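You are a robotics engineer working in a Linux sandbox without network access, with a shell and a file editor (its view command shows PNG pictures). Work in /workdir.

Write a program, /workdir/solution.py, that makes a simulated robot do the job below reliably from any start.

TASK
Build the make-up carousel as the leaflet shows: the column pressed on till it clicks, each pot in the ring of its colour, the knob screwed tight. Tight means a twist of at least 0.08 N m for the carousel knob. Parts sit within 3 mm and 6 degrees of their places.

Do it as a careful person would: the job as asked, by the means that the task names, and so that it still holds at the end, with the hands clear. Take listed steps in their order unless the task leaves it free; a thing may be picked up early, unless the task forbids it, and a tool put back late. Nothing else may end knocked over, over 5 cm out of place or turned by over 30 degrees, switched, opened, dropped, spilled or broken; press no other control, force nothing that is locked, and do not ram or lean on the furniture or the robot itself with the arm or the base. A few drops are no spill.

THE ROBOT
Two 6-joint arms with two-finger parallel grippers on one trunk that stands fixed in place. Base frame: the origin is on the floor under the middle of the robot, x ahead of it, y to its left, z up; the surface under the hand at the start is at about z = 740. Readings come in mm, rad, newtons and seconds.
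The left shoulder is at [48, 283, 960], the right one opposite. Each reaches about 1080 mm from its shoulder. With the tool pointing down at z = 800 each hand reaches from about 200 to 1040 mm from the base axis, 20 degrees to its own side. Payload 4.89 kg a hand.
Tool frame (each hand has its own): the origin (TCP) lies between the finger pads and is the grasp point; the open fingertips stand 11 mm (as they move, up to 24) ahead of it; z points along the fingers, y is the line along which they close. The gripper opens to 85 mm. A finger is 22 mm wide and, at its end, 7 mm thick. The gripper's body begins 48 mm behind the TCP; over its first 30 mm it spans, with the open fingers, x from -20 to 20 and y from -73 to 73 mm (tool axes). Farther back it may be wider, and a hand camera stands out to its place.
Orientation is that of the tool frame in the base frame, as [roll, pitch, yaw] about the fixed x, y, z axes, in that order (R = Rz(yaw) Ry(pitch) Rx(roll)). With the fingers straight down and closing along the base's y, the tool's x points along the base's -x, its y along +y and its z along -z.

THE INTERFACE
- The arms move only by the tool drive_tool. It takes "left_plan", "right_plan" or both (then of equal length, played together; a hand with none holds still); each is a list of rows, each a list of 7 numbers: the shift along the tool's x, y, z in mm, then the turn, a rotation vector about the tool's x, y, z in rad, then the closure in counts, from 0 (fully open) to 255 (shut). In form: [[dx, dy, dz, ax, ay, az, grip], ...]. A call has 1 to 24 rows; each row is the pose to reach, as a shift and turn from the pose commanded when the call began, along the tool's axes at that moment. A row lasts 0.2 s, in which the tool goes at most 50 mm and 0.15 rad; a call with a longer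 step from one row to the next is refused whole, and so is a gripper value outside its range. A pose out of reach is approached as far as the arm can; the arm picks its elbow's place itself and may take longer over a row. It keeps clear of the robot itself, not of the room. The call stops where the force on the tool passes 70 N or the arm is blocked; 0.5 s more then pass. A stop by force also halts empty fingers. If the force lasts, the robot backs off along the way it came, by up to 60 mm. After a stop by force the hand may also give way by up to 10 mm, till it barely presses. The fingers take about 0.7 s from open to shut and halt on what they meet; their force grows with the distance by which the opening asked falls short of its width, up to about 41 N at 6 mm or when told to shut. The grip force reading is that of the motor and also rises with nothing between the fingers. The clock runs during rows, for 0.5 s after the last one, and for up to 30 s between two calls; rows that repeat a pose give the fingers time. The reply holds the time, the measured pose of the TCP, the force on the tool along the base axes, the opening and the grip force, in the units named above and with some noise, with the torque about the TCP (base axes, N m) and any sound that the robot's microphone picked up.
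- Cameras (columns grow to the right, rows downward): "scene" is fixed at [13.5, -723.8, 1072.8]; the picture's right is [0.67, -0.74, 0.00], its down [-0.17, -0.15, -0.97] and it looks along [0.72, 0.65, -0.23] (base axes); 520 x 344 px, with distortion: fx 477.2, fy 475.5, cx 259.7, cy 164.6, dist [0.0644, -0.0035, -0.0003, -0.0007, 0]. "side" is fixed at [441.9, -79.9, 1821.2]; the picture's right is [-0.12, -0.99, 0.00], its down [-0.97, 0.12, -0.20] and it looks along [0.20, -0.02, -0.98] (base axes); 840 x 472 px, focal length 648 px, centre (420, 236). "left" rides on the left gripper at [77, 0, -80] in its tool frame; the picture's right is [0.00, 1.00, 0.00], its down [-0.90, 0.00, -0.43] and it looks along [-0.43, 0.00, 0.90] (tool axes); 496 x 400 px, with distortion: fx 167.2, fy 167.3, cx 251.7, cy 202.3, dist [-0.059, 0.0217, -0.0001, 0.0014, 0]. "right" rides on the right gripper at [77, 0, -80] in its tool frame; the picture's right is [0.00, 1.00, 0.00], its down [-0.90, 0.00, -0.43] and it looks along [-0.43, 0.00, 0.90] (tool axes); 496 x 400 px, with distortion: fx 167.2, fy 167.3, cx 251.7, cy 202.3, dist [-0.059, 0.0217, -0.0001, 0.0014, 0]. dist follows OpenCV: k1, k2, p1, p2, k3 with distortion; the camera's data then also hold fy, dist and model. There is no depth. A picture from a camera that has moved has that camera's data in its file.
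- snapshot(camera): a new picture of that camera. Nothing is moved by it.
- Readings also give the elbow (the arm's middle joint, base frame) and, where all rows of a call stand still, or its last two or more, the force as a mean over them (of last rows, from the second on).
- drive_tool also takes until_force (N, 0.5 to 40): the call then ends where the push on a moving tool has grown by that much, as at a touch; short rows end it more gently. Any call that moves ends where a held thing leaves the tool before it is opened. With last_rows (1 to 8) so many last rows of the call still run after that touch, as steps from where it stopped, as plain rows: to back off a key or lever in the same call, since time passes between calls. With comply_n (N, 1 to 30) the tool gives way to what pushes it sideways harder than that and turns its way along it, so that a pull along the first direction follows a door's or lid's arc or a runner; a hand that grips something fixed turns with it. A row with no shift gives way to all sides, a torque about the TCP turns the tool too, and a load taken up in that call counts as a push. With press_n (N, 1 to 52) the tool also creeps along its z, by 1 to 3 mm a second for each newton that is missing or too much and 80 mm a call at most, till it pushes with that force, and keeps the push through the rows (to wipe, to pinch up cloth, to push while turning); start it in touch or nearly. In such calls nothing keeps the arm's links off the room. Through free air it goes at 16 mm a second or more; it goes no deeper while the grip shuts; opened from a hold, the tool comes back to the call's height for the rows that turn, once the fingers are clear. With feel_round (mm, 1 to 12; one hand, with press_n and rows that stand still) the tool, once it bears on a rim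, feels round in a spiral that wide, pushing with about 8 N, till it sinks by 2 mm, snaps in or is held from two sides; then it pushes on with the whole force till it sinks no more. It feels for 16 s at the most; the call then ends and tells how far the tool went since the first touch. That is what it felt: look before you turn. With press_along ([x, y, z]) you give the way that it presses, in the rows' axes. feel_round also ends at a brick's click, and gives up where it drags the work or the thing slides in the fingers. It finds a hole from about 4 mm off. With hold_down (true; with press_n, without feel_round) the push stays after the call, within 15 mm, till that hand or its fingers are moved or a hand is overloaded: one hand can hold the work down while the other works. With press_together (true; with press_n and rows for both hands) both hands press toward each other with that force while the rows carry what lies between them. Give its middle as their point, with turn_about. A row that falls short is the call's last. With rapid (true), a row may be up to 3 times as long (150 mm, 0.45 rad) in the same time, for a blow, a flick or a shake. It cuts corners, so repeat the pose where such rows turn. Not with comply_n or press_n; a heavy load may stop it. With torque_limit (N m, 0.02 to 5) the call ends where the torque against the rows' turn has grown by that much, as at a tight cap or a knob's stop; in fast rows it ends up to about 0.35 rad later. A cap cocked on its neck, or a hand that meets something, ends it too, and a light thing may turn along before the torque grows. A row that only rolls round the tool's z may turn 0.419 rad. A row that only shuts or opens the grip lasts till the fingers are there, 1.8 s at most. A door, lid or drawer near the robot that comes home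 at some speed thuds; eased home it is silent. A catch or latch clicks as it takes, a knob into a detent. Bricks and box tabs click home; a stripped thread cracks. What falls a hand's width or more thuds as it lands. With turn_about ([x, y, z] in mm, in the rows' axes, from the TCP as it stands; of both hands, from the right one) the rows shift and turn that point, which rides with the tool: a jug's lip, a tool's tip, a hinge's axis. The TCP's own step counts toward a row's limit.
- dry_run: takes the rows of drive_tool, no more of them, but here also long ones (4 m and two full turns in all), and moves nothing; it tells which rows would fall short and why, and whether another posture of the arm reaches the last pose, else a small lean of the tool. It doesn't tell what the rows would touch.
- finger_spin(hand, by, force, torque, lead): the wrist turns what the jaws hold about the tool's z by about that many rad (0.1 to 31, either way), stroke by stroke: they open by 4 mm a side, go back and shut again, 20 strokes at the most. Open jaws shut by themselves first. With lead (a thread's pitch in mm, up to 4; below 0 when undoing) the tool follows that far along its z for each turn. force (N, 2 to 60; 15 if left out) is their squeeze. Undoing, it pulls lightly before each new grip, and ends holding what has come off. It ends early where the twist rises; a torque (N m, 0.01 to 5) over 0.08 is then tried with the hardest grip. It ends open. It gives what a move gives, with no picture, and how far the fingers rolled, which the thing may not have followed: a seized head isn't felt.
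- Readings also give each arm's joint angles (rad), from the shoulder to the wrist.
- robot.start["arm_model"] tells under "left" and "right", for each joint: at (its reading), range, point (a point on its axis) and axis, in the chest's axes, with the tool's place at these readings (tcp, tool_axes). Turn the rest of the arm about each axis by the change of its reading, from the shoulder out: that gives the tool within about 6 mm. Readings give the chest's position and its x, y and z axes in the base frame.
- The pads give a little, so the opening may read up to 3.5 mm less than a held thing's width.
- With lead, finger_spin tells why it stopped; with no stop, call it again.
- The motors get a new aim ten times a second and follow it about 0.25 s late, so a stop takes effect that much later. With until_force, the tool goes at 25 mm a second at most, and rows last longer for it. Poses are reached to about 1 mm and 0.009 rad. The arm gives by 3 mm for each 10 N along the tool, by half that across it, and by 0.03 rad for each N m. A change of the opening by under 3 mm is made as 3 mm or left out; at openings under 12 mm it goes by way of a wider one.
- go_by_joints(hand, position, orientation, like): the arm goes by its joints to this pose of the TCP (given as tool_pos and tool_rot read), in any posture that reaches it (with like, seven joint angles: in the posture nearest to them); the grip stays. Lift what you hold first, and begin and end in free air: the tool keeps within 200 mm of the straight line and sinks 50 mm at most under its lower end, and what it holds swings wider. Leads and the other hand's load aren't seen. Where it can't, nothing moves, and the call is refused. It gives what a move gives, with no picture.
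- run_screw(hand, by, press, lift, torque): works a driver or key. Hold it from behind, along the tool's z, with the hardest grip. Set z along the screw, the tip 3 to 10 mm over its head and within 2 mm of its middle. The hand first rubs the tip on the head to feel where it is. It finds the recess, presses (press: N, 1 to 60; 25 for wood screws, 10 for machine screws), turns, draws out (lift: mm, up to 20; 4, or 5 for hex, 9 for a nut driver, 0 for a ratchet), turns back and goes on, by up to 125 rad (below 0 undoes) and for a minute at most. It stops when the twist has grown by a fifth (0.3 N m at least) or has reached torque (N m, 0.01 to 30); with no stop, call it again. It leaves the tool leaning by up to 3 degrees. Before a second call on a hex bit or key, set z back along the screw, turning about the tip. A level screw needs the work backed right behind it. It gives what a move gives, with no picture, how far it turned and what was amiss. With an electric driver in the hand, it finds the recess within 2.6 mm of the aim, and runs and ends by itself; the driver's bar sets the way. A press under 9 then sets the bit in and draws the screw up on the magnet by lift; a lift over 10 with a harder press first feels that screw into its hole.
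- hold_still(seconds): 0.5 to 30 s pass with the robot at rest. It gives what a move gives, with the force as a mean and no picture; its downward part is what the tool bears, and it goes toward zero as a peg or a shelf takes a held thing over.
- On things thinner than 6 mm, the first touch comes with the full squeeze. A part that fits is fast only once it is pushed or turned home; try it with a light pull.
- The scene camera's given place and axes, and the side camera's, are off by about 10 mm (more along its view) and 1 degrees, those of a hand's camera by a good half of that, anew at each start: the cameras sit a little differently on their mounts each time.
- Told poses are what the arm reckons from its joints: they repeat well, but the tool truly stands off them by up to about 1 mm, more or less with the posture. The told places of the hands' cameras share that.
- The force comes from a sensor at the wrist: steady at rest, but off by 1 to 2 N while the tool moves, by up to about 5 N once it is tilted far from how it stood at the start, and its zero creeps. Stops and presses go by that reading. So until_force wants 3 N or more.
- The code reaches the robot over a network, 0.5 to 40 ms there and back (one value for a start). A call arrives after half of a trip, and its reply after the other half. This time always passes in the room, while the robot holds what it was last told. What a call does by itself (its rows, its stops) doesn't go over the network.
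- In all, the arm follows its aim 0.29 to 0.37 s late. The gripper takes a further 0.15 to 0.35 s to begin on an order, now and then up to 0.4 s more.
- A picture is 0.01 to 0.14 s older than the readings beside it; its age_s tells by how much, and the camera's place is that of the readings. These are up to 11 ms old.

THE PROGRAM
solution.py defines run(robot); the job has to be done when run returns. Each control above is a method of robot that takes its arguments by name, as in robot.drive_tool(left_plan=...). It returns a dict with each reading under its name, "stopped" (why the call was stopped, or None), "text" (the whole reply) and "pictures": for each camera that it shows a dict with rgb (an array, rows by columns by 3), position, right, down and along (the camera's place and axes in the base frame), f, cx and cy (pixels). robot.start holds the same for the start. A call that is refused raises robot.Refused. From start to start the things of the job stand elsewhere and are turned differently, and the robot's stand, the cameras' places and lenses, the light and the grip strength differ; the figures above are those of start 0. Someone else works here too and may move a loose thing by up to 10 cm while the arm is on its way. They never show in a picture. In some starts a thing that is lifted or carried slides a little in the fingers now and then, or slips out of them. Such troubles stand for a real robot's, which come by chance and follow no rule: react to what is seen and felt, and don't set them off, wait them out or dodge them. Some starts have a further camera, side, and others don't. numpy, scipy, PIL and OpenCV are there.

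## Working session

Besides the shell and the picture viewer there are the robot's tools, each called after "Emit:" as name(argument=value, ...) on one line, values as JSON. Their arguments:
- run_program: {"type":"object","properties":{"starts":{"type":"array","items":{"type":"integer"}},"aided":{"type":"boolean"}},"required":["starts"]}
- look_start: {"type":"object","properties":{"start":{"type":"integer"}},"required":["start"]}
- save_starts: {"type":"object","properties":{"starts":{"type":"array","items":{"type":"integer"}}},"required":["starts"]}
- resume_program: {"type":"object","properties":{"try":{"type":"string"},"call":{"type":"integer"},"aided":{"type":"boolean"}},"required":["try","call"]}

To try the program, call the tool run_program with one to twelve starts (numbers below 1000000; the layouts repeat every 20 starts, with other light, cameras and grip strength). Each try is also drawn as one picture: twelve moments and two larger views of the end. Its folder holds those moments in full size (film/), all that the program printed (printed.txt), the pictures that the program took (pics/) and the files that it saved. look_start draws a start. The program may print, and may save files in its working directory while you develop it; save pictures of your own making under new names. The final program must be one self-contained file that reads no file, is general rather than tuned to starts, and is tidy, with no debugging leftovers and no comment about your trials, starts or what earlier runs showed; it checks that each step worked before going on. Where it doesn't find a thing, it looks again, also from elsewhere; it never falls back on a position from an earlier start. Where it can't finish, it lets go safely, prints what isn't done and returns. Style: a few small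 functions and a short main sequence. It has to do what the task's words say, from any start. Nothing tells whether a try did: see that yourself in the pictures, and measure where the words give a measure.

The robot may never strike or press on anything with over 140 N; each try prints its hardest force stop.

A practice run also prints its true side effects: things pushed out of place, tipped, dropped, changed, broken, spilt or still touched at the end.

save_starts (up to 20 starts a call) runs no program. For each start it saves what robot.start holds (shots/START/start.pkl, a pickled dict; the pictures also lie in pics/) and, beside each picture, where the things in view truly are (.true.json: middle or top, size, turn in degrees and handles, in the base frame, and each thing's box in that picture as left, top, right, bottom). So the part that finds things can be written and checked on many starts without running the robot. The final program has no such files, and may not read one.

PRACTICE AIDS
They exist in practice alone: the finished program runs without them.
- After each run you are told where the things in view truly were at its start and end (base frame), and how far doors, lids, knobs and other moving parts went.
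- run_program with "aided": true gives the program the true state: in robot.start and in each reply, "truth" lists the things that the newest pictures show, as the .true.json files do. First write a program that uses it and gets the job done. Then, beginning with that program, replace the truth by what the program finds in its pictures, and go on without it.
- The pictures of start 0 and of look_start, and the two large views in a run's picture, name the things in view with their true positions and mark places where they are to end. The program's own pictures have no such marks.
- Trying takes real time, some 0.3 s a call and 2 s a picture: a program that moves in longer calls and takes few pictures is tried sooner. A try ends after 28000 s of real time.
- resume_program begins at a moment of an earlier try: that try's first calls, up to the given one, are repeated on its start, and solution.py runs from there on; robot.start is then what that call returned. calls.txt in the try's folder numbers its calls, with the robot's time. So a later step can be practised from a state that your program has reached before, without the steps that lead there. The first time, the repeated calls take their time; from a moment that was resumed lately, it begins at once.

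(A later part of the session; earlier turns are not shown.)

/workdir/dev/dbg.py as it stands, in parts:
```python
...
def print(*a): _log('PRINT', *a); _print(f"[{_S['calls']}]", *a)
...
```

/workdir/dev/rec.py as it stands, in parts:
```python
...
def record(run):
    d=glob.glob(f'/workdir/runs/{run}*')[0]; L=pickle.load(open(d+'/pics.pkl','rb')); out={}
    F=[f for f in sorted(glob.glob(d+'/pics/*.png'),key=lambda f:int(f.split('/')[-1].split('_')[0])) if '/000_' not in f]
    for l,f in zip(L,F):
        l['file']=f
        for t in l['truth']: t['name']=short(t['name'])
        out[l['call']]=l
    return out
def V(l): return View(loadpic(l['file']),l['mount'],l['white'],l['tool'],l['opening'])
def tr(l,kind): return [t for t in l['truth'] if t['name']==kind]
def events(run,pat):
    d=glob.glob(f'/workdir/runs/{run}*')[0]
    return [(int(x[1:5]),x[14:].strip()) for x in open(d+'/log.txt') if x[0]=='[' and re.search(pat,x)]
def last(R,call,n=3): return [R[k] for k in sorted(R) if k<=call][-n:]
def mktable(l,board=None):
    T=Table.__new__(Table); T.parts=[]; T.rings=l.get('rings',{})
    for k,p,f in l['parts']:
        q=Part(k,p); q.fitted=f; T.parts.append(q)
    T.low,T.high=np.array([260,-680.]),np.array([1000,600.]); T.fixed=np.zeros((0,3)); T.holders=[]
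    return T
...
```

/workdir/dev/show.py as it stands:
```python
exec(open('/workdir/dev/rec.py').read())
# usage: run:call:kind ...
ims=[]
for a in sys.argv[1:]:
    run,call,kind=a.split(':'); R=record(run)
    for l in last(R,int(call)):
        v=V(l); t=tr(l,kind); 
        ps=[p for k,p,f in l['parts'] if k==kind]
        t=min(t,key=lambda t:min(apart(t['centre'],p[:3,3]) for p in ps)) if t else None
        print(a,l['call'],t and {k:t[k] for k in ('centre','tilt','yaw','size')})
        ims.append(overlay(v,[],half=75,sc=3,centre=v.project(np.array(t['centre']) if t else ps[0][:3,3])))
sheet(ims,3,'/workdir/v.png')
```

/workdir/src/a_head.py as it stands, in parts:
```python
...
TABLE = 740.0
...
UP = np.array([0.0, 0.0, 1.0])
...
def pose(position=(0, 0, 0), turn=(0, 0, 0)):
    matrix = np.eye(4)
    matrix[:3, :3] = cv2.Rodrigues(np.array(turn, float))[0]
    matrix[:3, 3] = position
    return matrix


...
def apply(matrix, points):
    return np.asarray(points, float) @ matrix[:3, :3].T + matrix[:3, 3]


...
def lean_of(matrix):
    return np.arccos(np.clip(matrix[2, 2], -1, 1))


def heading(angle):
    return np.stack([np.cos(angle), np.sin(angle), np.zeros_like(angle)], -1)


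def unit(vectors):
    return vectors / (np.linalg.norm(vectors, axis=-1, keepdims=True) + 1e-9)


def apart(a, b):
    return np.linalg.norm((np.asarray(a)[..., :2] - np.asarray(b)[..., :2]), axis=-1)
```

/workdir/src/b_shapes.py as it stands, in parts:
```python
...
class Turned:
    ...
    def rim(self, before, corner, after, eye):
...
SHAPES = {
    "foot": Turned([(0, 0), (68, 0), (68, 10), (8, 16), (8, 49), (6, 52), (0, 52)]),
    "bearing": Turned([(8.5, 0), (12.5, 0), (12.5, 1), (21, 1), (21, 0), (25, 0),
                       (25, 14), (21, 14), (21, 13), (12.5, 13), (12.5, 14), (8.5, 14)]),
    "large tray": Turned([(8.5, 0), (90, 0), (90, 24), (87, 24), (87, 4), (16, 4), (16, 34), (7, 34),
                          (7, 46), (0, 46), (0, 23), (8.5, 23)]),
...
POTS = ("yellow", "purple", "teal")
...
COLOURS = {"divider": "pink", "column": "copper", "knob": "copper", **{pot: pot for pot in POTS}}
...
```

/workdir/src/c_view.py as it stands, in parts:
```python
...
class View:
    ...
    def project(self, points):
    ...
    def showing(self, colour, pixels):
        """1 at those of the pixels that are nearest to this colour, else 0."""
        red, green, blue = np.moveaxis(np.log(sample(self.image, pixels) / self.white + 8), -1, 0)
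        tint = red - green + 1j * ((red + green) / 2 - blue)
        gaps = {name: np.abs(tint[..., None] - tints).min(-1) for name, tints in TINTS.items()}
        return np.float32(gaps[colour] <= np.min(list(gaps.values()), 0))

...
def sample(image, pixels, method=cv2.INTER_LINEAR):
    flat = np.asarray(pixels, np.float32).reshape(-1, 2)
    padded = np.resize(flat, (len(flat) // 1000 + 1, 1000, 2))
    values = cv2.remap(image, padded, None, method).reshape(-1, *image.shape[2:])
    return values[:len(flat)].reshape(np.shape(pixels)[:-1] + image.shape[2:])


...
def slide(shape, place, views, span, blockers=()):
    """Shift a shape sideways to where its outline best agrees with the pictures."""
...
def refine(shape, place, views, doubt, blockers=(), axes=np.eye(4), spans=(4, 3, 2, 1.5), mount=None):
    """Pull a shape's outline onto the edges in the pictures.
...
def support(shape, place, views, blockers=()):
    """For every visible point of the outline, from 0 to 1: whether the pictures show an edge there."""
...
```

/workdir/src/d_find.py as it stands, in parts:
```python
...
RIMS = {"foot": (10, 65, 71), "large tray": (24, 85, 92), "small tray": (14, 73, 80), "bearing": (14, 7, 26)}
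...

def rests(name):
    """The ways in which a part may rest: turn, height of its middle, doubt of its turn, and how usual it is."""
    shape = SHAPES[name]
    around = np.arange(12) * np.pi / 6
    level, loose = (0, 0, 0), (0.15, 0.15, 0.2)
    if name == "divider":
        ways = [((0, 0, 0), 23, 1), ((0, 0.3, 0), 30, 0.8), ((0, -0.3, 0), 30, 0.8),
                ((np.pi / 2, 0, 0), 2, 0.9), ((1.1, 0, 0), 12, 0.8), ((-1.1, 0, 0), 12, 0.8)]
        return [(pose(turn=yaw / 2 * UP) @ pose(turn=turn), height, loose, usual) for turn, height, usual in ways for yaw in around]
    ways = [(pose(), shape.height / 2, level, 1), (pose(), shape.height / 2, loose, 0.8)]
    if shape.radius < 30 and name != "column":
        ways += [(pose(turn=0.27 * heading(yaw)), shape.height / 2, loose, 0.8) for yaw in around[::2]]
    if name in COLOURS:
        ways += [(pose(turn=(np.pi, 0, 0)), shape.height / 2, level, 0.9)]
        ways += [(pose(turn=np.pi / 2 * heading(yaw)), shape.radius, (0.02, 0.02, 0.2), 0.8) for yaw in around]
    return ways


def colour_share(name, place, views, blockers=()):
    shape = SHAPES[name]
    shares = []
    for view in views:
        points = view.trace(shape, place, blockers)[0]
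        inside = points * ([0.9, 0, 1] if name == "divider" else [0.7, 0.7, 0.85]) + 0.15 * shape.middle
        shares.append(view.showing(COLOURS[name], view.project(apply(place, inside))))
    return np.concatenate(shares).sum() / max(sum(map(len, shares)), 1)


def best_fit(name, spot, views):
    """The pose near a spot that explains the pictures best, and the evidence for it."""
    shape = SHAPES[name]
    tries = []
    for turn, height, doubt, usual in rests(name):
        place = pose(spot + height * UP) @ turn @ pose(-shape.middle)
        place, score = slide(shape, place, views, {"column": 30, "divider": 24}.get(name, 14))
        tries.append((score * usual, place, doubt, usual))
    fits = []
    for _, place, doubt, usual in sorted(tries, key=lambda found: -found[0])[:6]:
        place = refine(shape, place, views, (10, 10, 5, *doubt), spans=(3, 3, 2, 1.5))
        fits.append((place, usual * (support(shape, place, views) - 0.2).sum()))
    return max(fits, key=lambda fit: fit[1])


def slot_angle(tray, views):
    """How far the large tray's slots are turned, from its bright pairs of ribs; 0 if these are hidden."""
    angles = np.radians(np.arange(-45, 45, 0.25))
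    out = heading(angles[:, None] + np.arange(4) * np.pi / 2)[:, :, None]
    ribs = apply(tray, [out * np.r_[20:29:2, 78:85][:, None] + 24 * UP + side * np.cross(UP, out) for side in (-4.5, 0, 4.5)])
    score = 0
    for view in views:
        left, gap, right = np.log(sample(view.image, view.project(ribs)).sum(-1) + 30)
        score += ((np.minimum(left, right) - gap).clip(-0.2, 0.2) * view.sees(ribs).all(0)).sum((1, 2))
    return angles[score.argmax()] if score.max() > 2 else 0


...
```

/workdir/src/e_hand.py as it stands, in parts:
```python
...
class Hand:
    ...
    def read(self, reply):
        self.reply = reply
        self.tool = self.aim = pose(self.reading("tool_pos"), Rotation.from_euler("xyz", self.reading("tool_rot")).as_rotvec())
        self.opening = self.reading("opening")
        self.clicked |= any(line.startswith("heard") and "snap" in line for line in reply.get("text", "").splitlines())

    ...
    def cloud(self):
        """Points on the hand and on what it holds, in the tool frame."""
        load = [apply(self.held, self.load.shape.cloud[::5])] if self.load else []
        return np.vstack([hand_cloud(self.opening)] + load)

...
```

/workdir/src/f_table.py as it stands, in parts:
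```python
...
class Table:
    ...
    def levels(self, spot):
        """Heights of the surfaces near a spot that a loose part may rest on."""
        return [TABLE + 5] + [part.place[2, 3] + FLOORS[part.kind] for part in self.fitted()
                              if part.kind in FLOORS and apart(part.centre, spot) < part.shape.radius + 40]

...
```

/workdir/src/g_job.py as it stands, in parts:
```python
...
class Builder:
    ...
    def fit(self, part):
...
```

View /workdir/v.png

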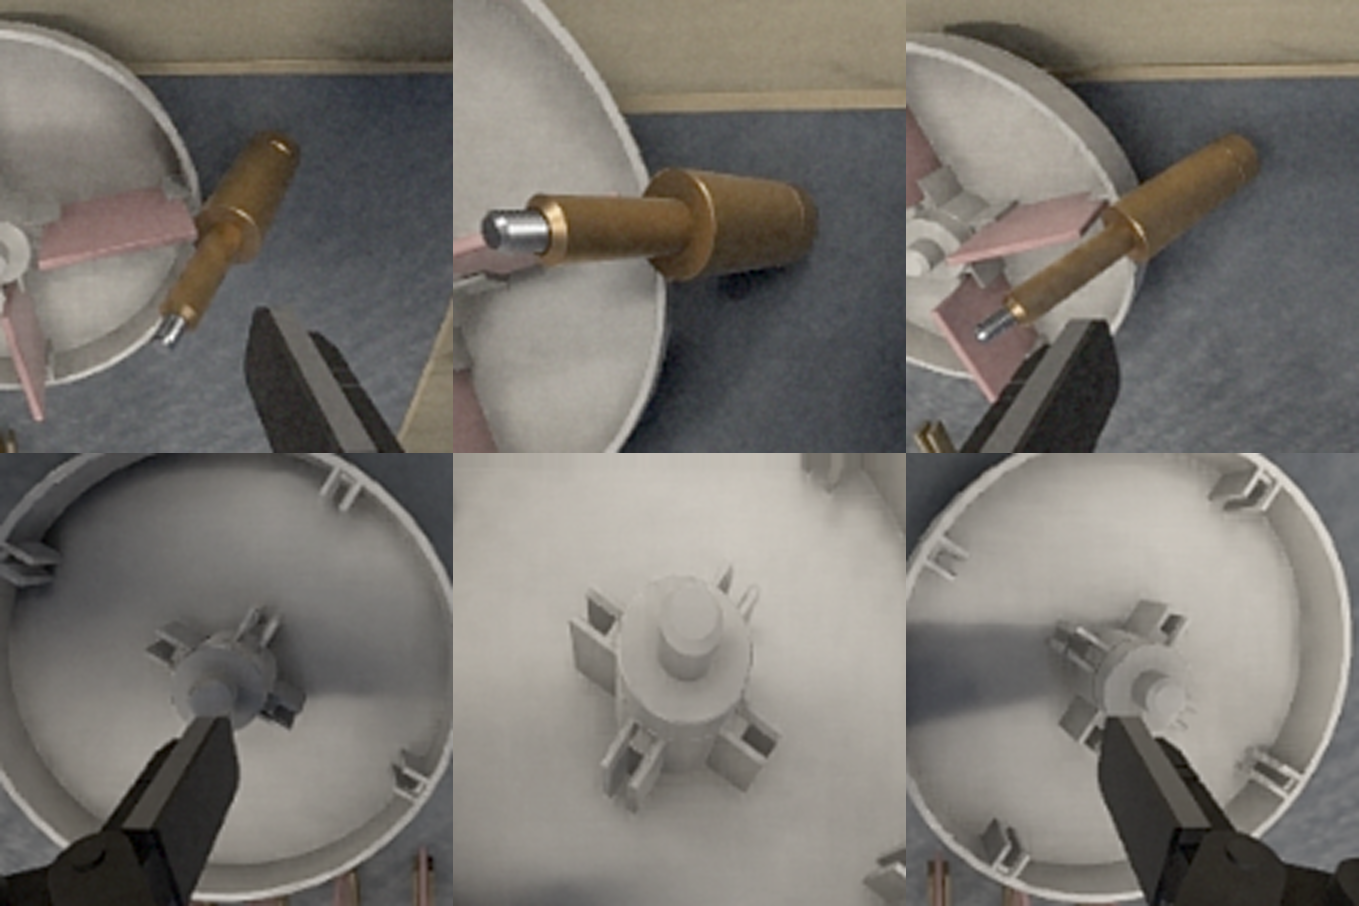

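```bash
cd /workdir && python3 - <<'EOF'
def sub(path, old, new):
    s=open(path).read()
    assert s.count(old)==1, (path, old, s.count(old))
    open(path,'w').write(s.replace(old,new))
sub('src/d_find.py','''def slot_angle(''','''def likeness(name, views, others):
    """A function that rates poses, given by middles and rotations: by the part's colour or, if it is white, by its rim."""
    shape, maps = SHAPES[name], []
    points = shape.cloud[::len(shape.cloud) // 70] if name in COLOURS else heading(np.arange(48) * np.pi / 24) * (shape.radius - 1)
    points = points - shape.middle + RIMS.get(name, [0])[0] * UP
    for view in views:
        if name in COLOURS:
            image = view.showing(COLOURS[name], np.dstack(np.meshgrid(*map(np.arange, view.open.shape[::-1]))))
            for other, place in others:
                cv2.fillConvexPoly(image, cv2.convexHull(view.project(apply(place, other.cloud)).astype(np.int32)), 0.4)
            maps.append(cv2.GaussianBlur(np.where(view.open, image, np.float32(0.4)), (0, 0), 1.5))
        else:
            maps.append(cv2.GaussianBlur(view.grain * view.open[..., None], (0, 0), 2.5))

    def rate(middles, turns):
        total = 0
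        for view, image in zip(views, maps):
            pixels = view.project(np.float32(middles[:, None] + points @ turns.inv().as_matrix()))
            values = sample(image, pixels)
            if name not in COLOURS:
                x, y = np.moveaxis(unit(np.roll(pixels, 1, 1) - np.roll(pixels, -1, 1)), -1, 0)
                values = values[..., 0] * (y * y - x * x) - values[..., 1] * 2 * x * y
            total += values.mean(1)
        return total
    return rate


def fallen_fit(name, spot, views, others):
    """Like best_fit, for a part that lies anyhow: a random search that breeds from the likeliest poses."""
    shape, rate, random = SHAPES[name], likeness(name, views, others), np.random.default_rng()
    count = 12000
    middles = np.c_[spot[:2] + random.uniform(-45, 45, (count, 2)), random.uniform(TABLE, spot[2] + 75, count)]
    turns = Rotation.random(count) if name in COLOURS else Rotation.from_rotvec(random.normal(0, 0.25, (count, 3)))
    for spread in (10, 8, 6, 5, 4, 3, 2, 1):
        best = np.argsort(-rate(middles, turns))[:int(25 * spread)]
        parents, noise = np.resize(best, 4000), random.normal(0, spread, (4000, 6)) * random.random((4000, 1))
        middles = middles[parents] + noise[:, :3]
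        turns = Rotation.from_rotvec(noise[:, 3:] / max(shape.radius, shape.height / 2)) * turns[parents]
    fits = []
    for index, flip in itertools.product(np.argsort(-rate(middles, turns))[[0, 30, 300]], (0, np.pi)):
        place = pose(middles[index], turns[index].as_rotvec()) @ pose(turn=(flip, 0, 0)) @ pose(-shape.middle)
        place = refine(shape, slide(shape, place, views, 6)[0], views, (5, 5, 5, 0.15, 0.15, 0.15), spans=(5, 4, 3, 2, 1.5))
        fits.append((place, (support(shape, place, views) - 0.2).sum()))
    return max(fits, key=lambda fit: fit[1])


def slot_angle(''')
EOF
cat > dev/t_fall.py <<'EOF'
exec(open('/workdir/dev/rec.py').read())
import warnings; warnings.filterwarnings('ignore')
cases=[('020_start162',262,'column'),('020_start159',152,'large tray'),('019_start88',196,'divider'),('019_start88',226,'divider'),('019_start0',193,'divider')]
for run in ('020_start141','020_start193'):
    cases+=[(run,c,re.match(r'found (.*?) at',t)[1]) for c,t in events(run,'found')][1:]
for run,call,kind in cases:
    R=record(run); L=last(R,call); vs=[V(l) for l in L]; T=mktable(L[-1]); look=L[1]['tool'][:2,3]-(110,0)
    part=min((p for p in T.parts if p.kind==kind and not p.fitted),key=lambda p:apart(p.centre,look))
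    t=min(tr(L[-1],kind),key=lambda t:apart(t['centre'],part.centre))
    others=[(p.shape,p.place) for p in T.parts if p is not part and COLOURS.get(p.kind)==COLOURS.get(kind)]
    o=[]; t0=time.time()
    for k in range(2):
        spot=np.r_[np.array(t['centre'][:2])+np.random.uniform(-25,25,2),max(T.levels(part.centre))]
        place,ev=fallen_fit(kind,spot,vs,others); c=apply(place,part.shape.middle)
        o.append('err %4.1f lean %3.0f sup %.2f'%(np.linalg.norm(c-t['centre']),np.degrees(lean_of(place)),support(part.shape,place,vs).mean()))
    print(run[4:],call,kind,'tilt',t['tilt'],' | '.join(o),'%.1fs'%((time.time()-t0)/2))
EOF
python3 dev/t_fall.py
```

```text
start162 262 column tilt 33 err 10.3 lean  30 sup 0.28 | err  9.5 lean  28 sup 0.30 1.5s
start159 152 large tray tilt 17 err  1.5 lean  16 sup 0.76 | err  1.4 lean  16 sup 0.76 1.3s
start88 196 divider tilt 22 err 121.5 lean  79 sup 0.26 | err 100.2 lean 103 sup 0.29 1.2s
start88 226 divider tilt 22 err  1.0 lean  22 sup 0.58 | err  1.1 lean  22 sup 0.57 1.2s
start0 193 divider tilt 18 err  1.9 lean 163 sup 0.51 | err  1.9 lean  17 sup 0.51 1.2s
start141 71 bearing tilt 0 err  1.2 lean 179 sup 0.71 | err  1.2 lean 179 sup 0.71 1.5s
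start141 94 large tray tilt 0 err  0.9 lean   0 sup 0.59 | err  0.9 lean   0 sup 0.59 1.3s
start141 124 divider tilt 0 err  1.2 lean 179 sup 0.55 | err  1.1 lean 179 sup 0.55 1.3s
start141 147 divider tilt 0 err  0.7 lean   1 sup 0.56 | err  0.7 lean 179 sup 0.56 1.4s
start141 170 divider tilt 0 err  1.1 lean   0 sup 0.57 | err  1.0 lean 180 sup 0.57 1.3s
start141 193 divider tilt 0 err  0.6 lean   2 sup 0.59 | err  0.6 lean   2 sup 0.59 1.2s
start141 223 column tilt 0 err 19.8 lean   3 sup 0.31 | err 16.1 lean   2 sup 0.35 1.5s
start141 260 small tray tilt 0 err  1.1 lean   1 sup 0.57 | err  1.0 lean   1 sup 0.57 1.3s
start141 284 yellow tilt 0 err  0.9 lean   1 sup 0.62 | err  0.9 lean   2 sup 0.61 1.5s
start141 308 purple tilt 90 err 14.6 lean 151 sup 0.30 | err 14.8 lean 151 sup 0.31 1.3s
start141 326 purple tilt 0 err  1.4 lean   1 sup 0.62 | err  1.4 lean   1 sup 0.62 1.5s
start141 350 teal tilt 0 err  3.4 lean  90 sup 0.32 | err  1.3 lean 103 sup 0.36 1.5s
start141 381 knob tilt 0 err  1.4 lean   4 sup 0.66 | err  1.5 lean   2 sup 0.68 1.5s
start193 75 foot tilt 0 err  1.1 lean   0 sup 0.81 | err  1.1 lean   0 sup 0.81 1.2s
start193 88 bearing tilt 0 err  0.8 lean   1 sup 0.76 | err  0.8 lean 179 sup 0.76 1.5s
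start193 111 large tray tilt 0 err  0.9 lean   1 sup 0.64 | err  0.9 lean   0 sup 0.64 1.3s
start193 143 divider tilt 0 err  0.6 lean   1 sup 0.58 | err  0.5 lean   1 sup 0.59 1.2s
start193 166 divider tilt 0 err  1.3 lean 178 sup 0.66 | err  1.3 lean 178 sup 0.66 1.2s
start193 189 divider tilt 0 err  0.9 lean 179 sup 0.61 | err  0.7 lean 179 sup 0.62 1.3s
start193 212 divider tilt 0 err  0.8 lean 179 sup 0.61 | err  0.8 lean   1 sup 0.61 1.4s
start193 242 column tilt 0 err  1.2 lean   0 sup 0.68 | err  1.1 lean   1 sup 0.67 1.5s
start193 277 small tray tilt 0 err  0.9 lean   0 sup 0.69 | err  0.9 lean   0 sup 0.69 1.3s
start193 301 yellow tilt 0 err  1.0 lean   1 sup 0.79 | err  1.0 lean   1 sup 0.79 1.4s
start193 325 purple tilt 0 err  0.9 lean   0 sup 0.70 | err  0.9 lean   0 sup 0.70 1.4s
start193 349 teal tilt 0 err  0.6 lean   1 sup 0.75 | err  0.6 lean   1 sup 0.75 1.4s
start193 380 knob tilt 180 err  0.8 lean 179 sup 0.68 | err  5.8 lean 162 sup 0.44 1.4s
start193 397 knob tilt 90 err  5.9 lean   9 sup 0.38 | err  5.6 lean   9 sup 0.37 1.3s
start193 414 knob tilt 0 err  1.1 lean   3 sup 0.57 | err  1.0 lean   3 sup 0.58 1.3s
```

```bash
cd /workdir && python3 - <<'EOF'
s=open('src/d_find.py').read()
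old=s[s.index('def rests(name)'):s.index('def colour_share')]
new='''def centred(name, middle, turn):
    return pose(middle) @ turn @ pose(-SHAPES[name].middle)


def usual_rests(name, spot):
    """The usual ways in which a part rests at a spot: pose, doubt of its turn, and how usual it is."""
    shape = SHAPES[name]
    around = np.arange(12) * np.pi / 6
    level, loose, half = (0, 0, 0), (0.15, 0.15, 0.2), shape.height / 2
    ways = [(pose(), half, level, 1), (pose(), half, loose, 0.8)]
    if name == "divider":
        ways = [(pose(turn=yaw / 2 * UP) @ pose(turn=(roll, 0, 0)), height, loose, 1)
                for roll, height in ((0, half), (np.pi / 2, 2)) for yaw in around]
    elif name in COLOURS:
        ways += [(pose(turn=(np.pi, 0, 0)), half, level, 0.9)]
        ways += [(pose(turn=np.pi / 2 * heading(yaw)), shape.radius, (0.1, 0.1, 0.2), 0.8) for yaw in around]
    if name in ("bearing", "knob", *POTS):
        ways += [(pose(turn=0.27 * heading(yaw)), half, loose, 0.8) for yaw in around[::2]]
    return [(centred(name, spot + height * UP, turn), doubt, usual) for turn, height, doubt, usual in ways]


'''
s=s.replace(old,new)
old=s[s.index('def best_fit'):s.index('def likeness')]
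new='''def best_fit(name, rests, views, span):
    """Starting from these rests, the pose that explains the pictures best, and the evidence for it."""
    shape = SHAPES[name]
    tries = [(*slide(shape, place, views, span), doubt, usual) for place, doubt, usual in rests]
    fits = []
    for place, _, doubt, usual in sorted(tries, key=lambda found: -found[1] * found[3])[:6]:
        place = refine(shape, place, views, (10, 10, 5, *doubt), spans=(3, 3, 2, 1.5))
        if name == "divider" and place[2, 2] < 0:
            place = place @ pose(2 * shape.middle, (np.pi, 0, 0))
        fits.append((place, usual * (support(shape, place, views) - 0.2).sum()))
    return max(fits, key=lambda fit: fit[1])


'''
s=s.replace(old,new)
old=s[s.index('def likeness'):s.index('def slot_angle')]
new='''def colour_rating(name, view, others):
    """A function that tells how much of the part's colour the picture has at rows of pixels; others may hide it."""
    image = view.showing(COLOURS[name], np.dstack(np.meshgrid(*map(np.arange, view.open.shape[::-1]))))
    for shape, place in others:
        cv2.fillConvexPoly(image, cv2.convexHull(view.project(apply(place, shape.cloud)).astype(np.int32)), 0.4)
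    image = cv2.GaussianBlur(np.where(view.open, image, np.float32(0.4)), (0, 0), 1.5)
    return lambda pixels: sample(image, pixels).mean(1)


def rim_rating(view):
    """A function that tells how well the picture's edges run along loops of pixels."""
    image = cv2.GaussianBlur(view.grain * view.open[..., None], (0, 0), 2.5)

    def rate(pixels):
        x, y = np.moveaxis(unit(np.roll(pixels, 1, 1) - np.roll(pixels, -1, 1)), -1, 0)
        return (sample(image, pixels) * np.stack([y * y - x * x, -2 * x * y], -1)).sum(-1).mean(1)
    return rate


def fallen_rests(name, spot, views, others):
    """Ways in which a part may lie near a spot after a fall: a random search that breeds from the likeliest poses."""
    shape, random, count = SHAPES[name], np.random.default_rng(0), 12000
    if name in COLOURS:
        points = random.choice(shape.cloud[shape.cloud[:, 2] < 124], 80)  # the column's tip is of steel
        ratings, turns = [colour_rating(name, view, others) for view in views], Rotation.random(count, 0)
    else:
        points = heading(np.arange(48) * np.pi / 24) * (shape.radius - 1) + RIMS[name][0] * UP
        ratings, turns = [rim_rating(view) for view in views], Rotation.from_rotvec(random.normal(0, 0.25, (count, 3)))
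    middles = np.c_[spot[:2] + random.uniform(-45, 45, (count, 2)), random.uniform(TABLE, spot[2] + 75, count)]
    for spread in (10, 8, 6, 5, 4, 3, 2, 1, 1):
        placed = np.float32(middles[:, None] + (points - shape.middle) @ turns.inv().as_matrix())
        ranking = np.argsort(-sum(rate(view.project(placed)) for rate, view in zip(ratings, views)))
        parents, noise = np.resize(ranking[:25 * spread], 4000), random.normal(0, spread, (4000, 6)) * random.random((4000, 1))
        middles = middles[parents] + noise[:, :3]
        turns = Rotation.from_rotvec(noise[:, 3:] / max(shape.radius, shape.height / 2)) * turns[parents]
    turns = [pose(turn=turns[:25].mean().as_rotvec())]
    if name == "column":
        turns += [turns[0] @ pose(turn=(np.pi, 0, 0))]
    if name in ("knob", *POTS):  # too stubby for their colour to tell how they are turned
        turns += [pose(turn=lean * heading(yaw)) for lean in np.arange(0.3, 3.1, 0.35) for yaw in np.arange(0, 6.28, 0.4 / np.sin(lean))]
    return [(centred(name, middles.mean(0), turn), (0.2, 0.2, 0.2), 0.9) for turn in turns]


'''
s=s.replace(old,new)
open('src/d_find.py','w').write(s)
EOF
sed -i "s/place,ev=fallen_fit(kind,spot,vs,others)/place,ev=best_fit(kind,fallen_rests(kind,spot,vs,others),vs,8)/" dev/t_fall.py; python3 dev/t_fall.py | awk '$0 ~ /column|knob|purple|teal|yellow|start88|start159/'; python3 dev/show.py 019_start88:196:divider
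```

```text
start162 262 column tilt 33 err  4.5 lean  28 sup 0.32 | err  5.1 lean  28 sup 0.31 1.1s
start159 152 large tray tilt 17 err  1.5 lean  16 sup 0.75 | err  1.5 lean  16 sup 0.76 0.8s
start88 196 divider tilt 22 err 122.6 lean  67 sup 0.15 | err 128.9 lean  70 sup 0.12 0.9s
start88 226 divider tilt 22 err  1.1 lean  22 sup 0.58 | err  1.1 lean  22 sup 0.56 0.9s
start141 223 column tilt 0 err  0.4 lean   1 sup 0.62 | err  1.4 lean   0 sup 0.61 0.9s
start141 284 yellow tilt 0 err  1.0 lean   0 sup 0.65 | err  1.1 lean   0 sup 0.65 2.2s
start141 308 purple tilt 90 err  1.4 lean  94 sup 0.63 | err  1.4 lean  94 sup 0.64 1.9s
start141 326 purple tilt 0 err  1.4 lean   1 sup 0.62 | err  1.4 lean   1 sup 0.61 1.9s
start141 350 teal tilt 0 err  0.5 lean   1 sup 0.66 | err  0.5 lean   1 sup 0.66 2.1s
start141 381 knob tilt 0 err  1.6 lean   1 sup 0.67 | err  1.6 lean   1 sup 0.67 1.8s
start193 242 column tilt 0 err  1.5 lean   9 sup 0.41 | err  1.6 lean   9 sup 0.42 1.0s
start193 301 yellow tilt 0 err  0.9 lean   0 sup 0.79 | err  0.8 lean   0 sup 0.79 1.9s
start193 325 purple tilt 0 err  5.8 lean  14 sup 0.51 | err  3.8 lean   9 sup 0.52 1.8s
start193 349 teal tilt 0 err  0.6 lean   1 sup 0.75 | err  0.6 lean   1 sup 0.75 2.0s
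start193 380 knob tilt 180 err  0.9 lean 180 sup 0.68 | err  0.9 lean 180 sup 0.68 1.9s
start193 397 knob tilt 90 err  0.7 lean  95 sup 0.59 | err  0.8 lean  95 sup 0.58 1.9s
start193 414 knob tilt 0 err  1.2 lean   1 sup 0.64 | err  1.3 lean   0 sup 0.66 1.9s
019_start88:196:divider 190 {'centre': [740.0, 16.0, 771.0], 'tilt': 0, 'yaw': 0.0, 'size': [62.0, 4.0, 46.0]}
019_start88:196:divider 193 {'centre': [740.0, 16.0, 771.0], 'tilt': 0, 'yaw': 0.0, 'size': [62.0, 4.0, 46.0]}
019_start88:196:divider 195 {'centre': [740.0, 16.0, 771.0], 'tilt': 0, 'yaw': 0.0, 'size': [62.0, 4.0, 46.0]}
```

View /workdir/v.png

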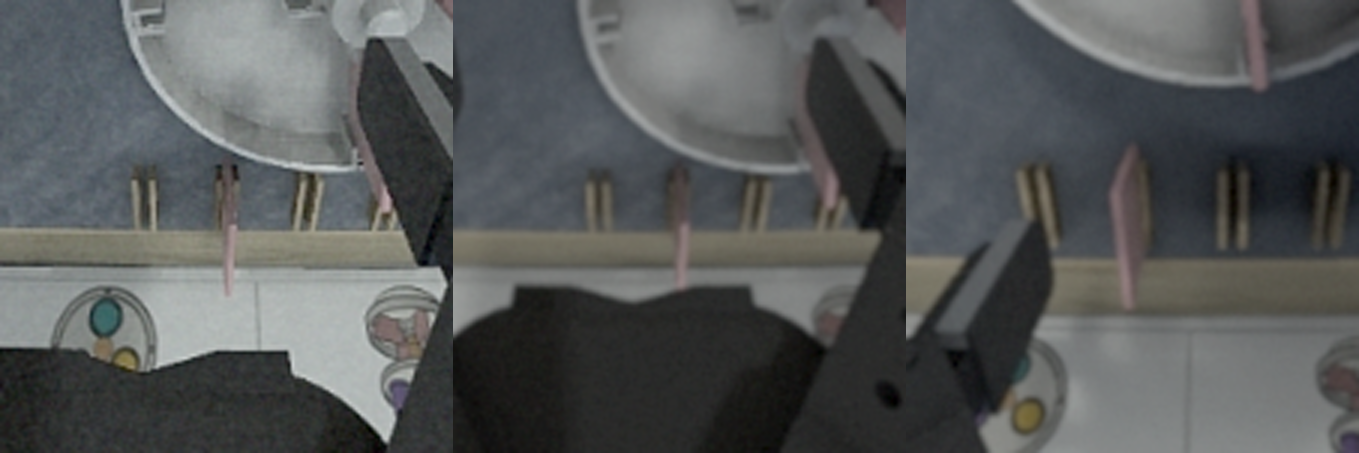

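```bash
cd /workdir && python3 - <<'EOF'
def sub(path, old, new):
    s=open(path).read()
    assert s.count(old)==1, (path, old, s.count(old))
    open(path,'w').write(s.replace(old,new))
sub('src/d_find.py','''    turns = [pose(turn=turns[:25].mean().as_rotvec())]
    if name == "column":
        turns += [turns[0] @ pose(turn=(np.pi, 0, 0))]
''','''    turns = [pose(turn=turns[0].as_rotvec()) @ pose(turn=(x, y, 0)) for x in np.arange(-2, 3) * 0.08 for y in np.arange(-2, 3) * 0.08]
    if name == "column":
        turns += [turn @ pose(turn=(np.pi, 0, 0)) for turn in turns]
''')
sub('src/d_find.py','for lean in np.arange(0.3, 3.1, 0.35) for yaw in np.arange(0, 6.28, 0.4 / np.sin(lean))]','for lean in np.arange(0.05, 3.1, 0.3) for yaw in np.arange(0, 6.28, 0.3 / np.sin(lean))]')
sub('src/d_find.py','centred(name, middles.mean(0), turn)','centred(name, middles[0], turn)')
sub('src/d_find.py','''        middles = middles[parents] + noise[:, :3]
''','''        noise[0] = 0
        middles = middles[parents] + noise[:, :3]
''')
EOF
sed -i "s/('019_start88',196,'divider'),//" dev/t_fall.py; python3 dev/t_fall.py | awk '$0 ~ /column|knob|purple|teal|yellow|start88|start159/'
```

```text
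start162 262 column tilt 33 err  2.3 lean  33 sup 0.58 | err  2.3 lean  33 sup 0.58 1.7s
start159 152 large tray tilt 17 err  1.4 lean  16 sup 0.76 | err  1.4 lean  16 sup 0.75 1.4s
start88 226 divider tilt 22 err  1.1 lean  22 sup 0.57 | err  1.0 lean  23 sup 0.57 1.3s
start141 223 column tilt 0 err  0.6 lean   0 sup 0.62 | err 38.1 lean   6 sup 0.28 1.7s
start141 284 yellow tilt 0 err  0.8 lean   1 sup 0.63 | err  0.9 lean   2 sup 0.63 2.7s
start141 308 purple tilt 90 err  1.3 lean  94 sup 0.63 | err  1.4 lean  94 sup 0.63 2.6s
start141 326 purple tilt 0 err  1.4 lean   1 sup 0.63 | err  1.3 lean   1 sup 0.63 2.6s
start141 350 teal tilt 0 err  0.4 lean   1 sup 0.66 | err  0.4 lean   0 sup 0.66 2.7s
start141 381 knob tilt 0 err  1.7 lean   1 sup 0.65 | err  1.7 lean   2 sup 0.67 2.6s
start193 242 column tilt 0 err  1.2 lean   0 sup 0.67 | err  1.2 lean   0 sup 0.68 1.5s
start193 301 yellow tilt 0 err  1.0 lean   1 sup 0.79 | err  1.0 lean   1 sup 0.79 2.2s
start193 325 purple tilt 0 err  0.9 lean   0 sup 0.70 | err  0.9 lean   0 sup 0.70 2.1s
start193 349 teal tilt 0 err  0.6 lean   1 sup 0.75 | err  0.6 lean   1 sup 0.75 2.3s
start193 380 knob tilt 180 err  0.8 lean 179 sup 0.68 | err  0.8 lean 179 sup 0.68 2.2s
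start193 397 knob tilt 90 err  0.7 lean  94 sup 0.58 | err  0.8 lean  95 sup 0.59 2.2s
start193 414 knob tilt 0 err  4.7 lean  44 sup 0.50 | err  8.2 lean 131 sup 0.34 2.2s
```

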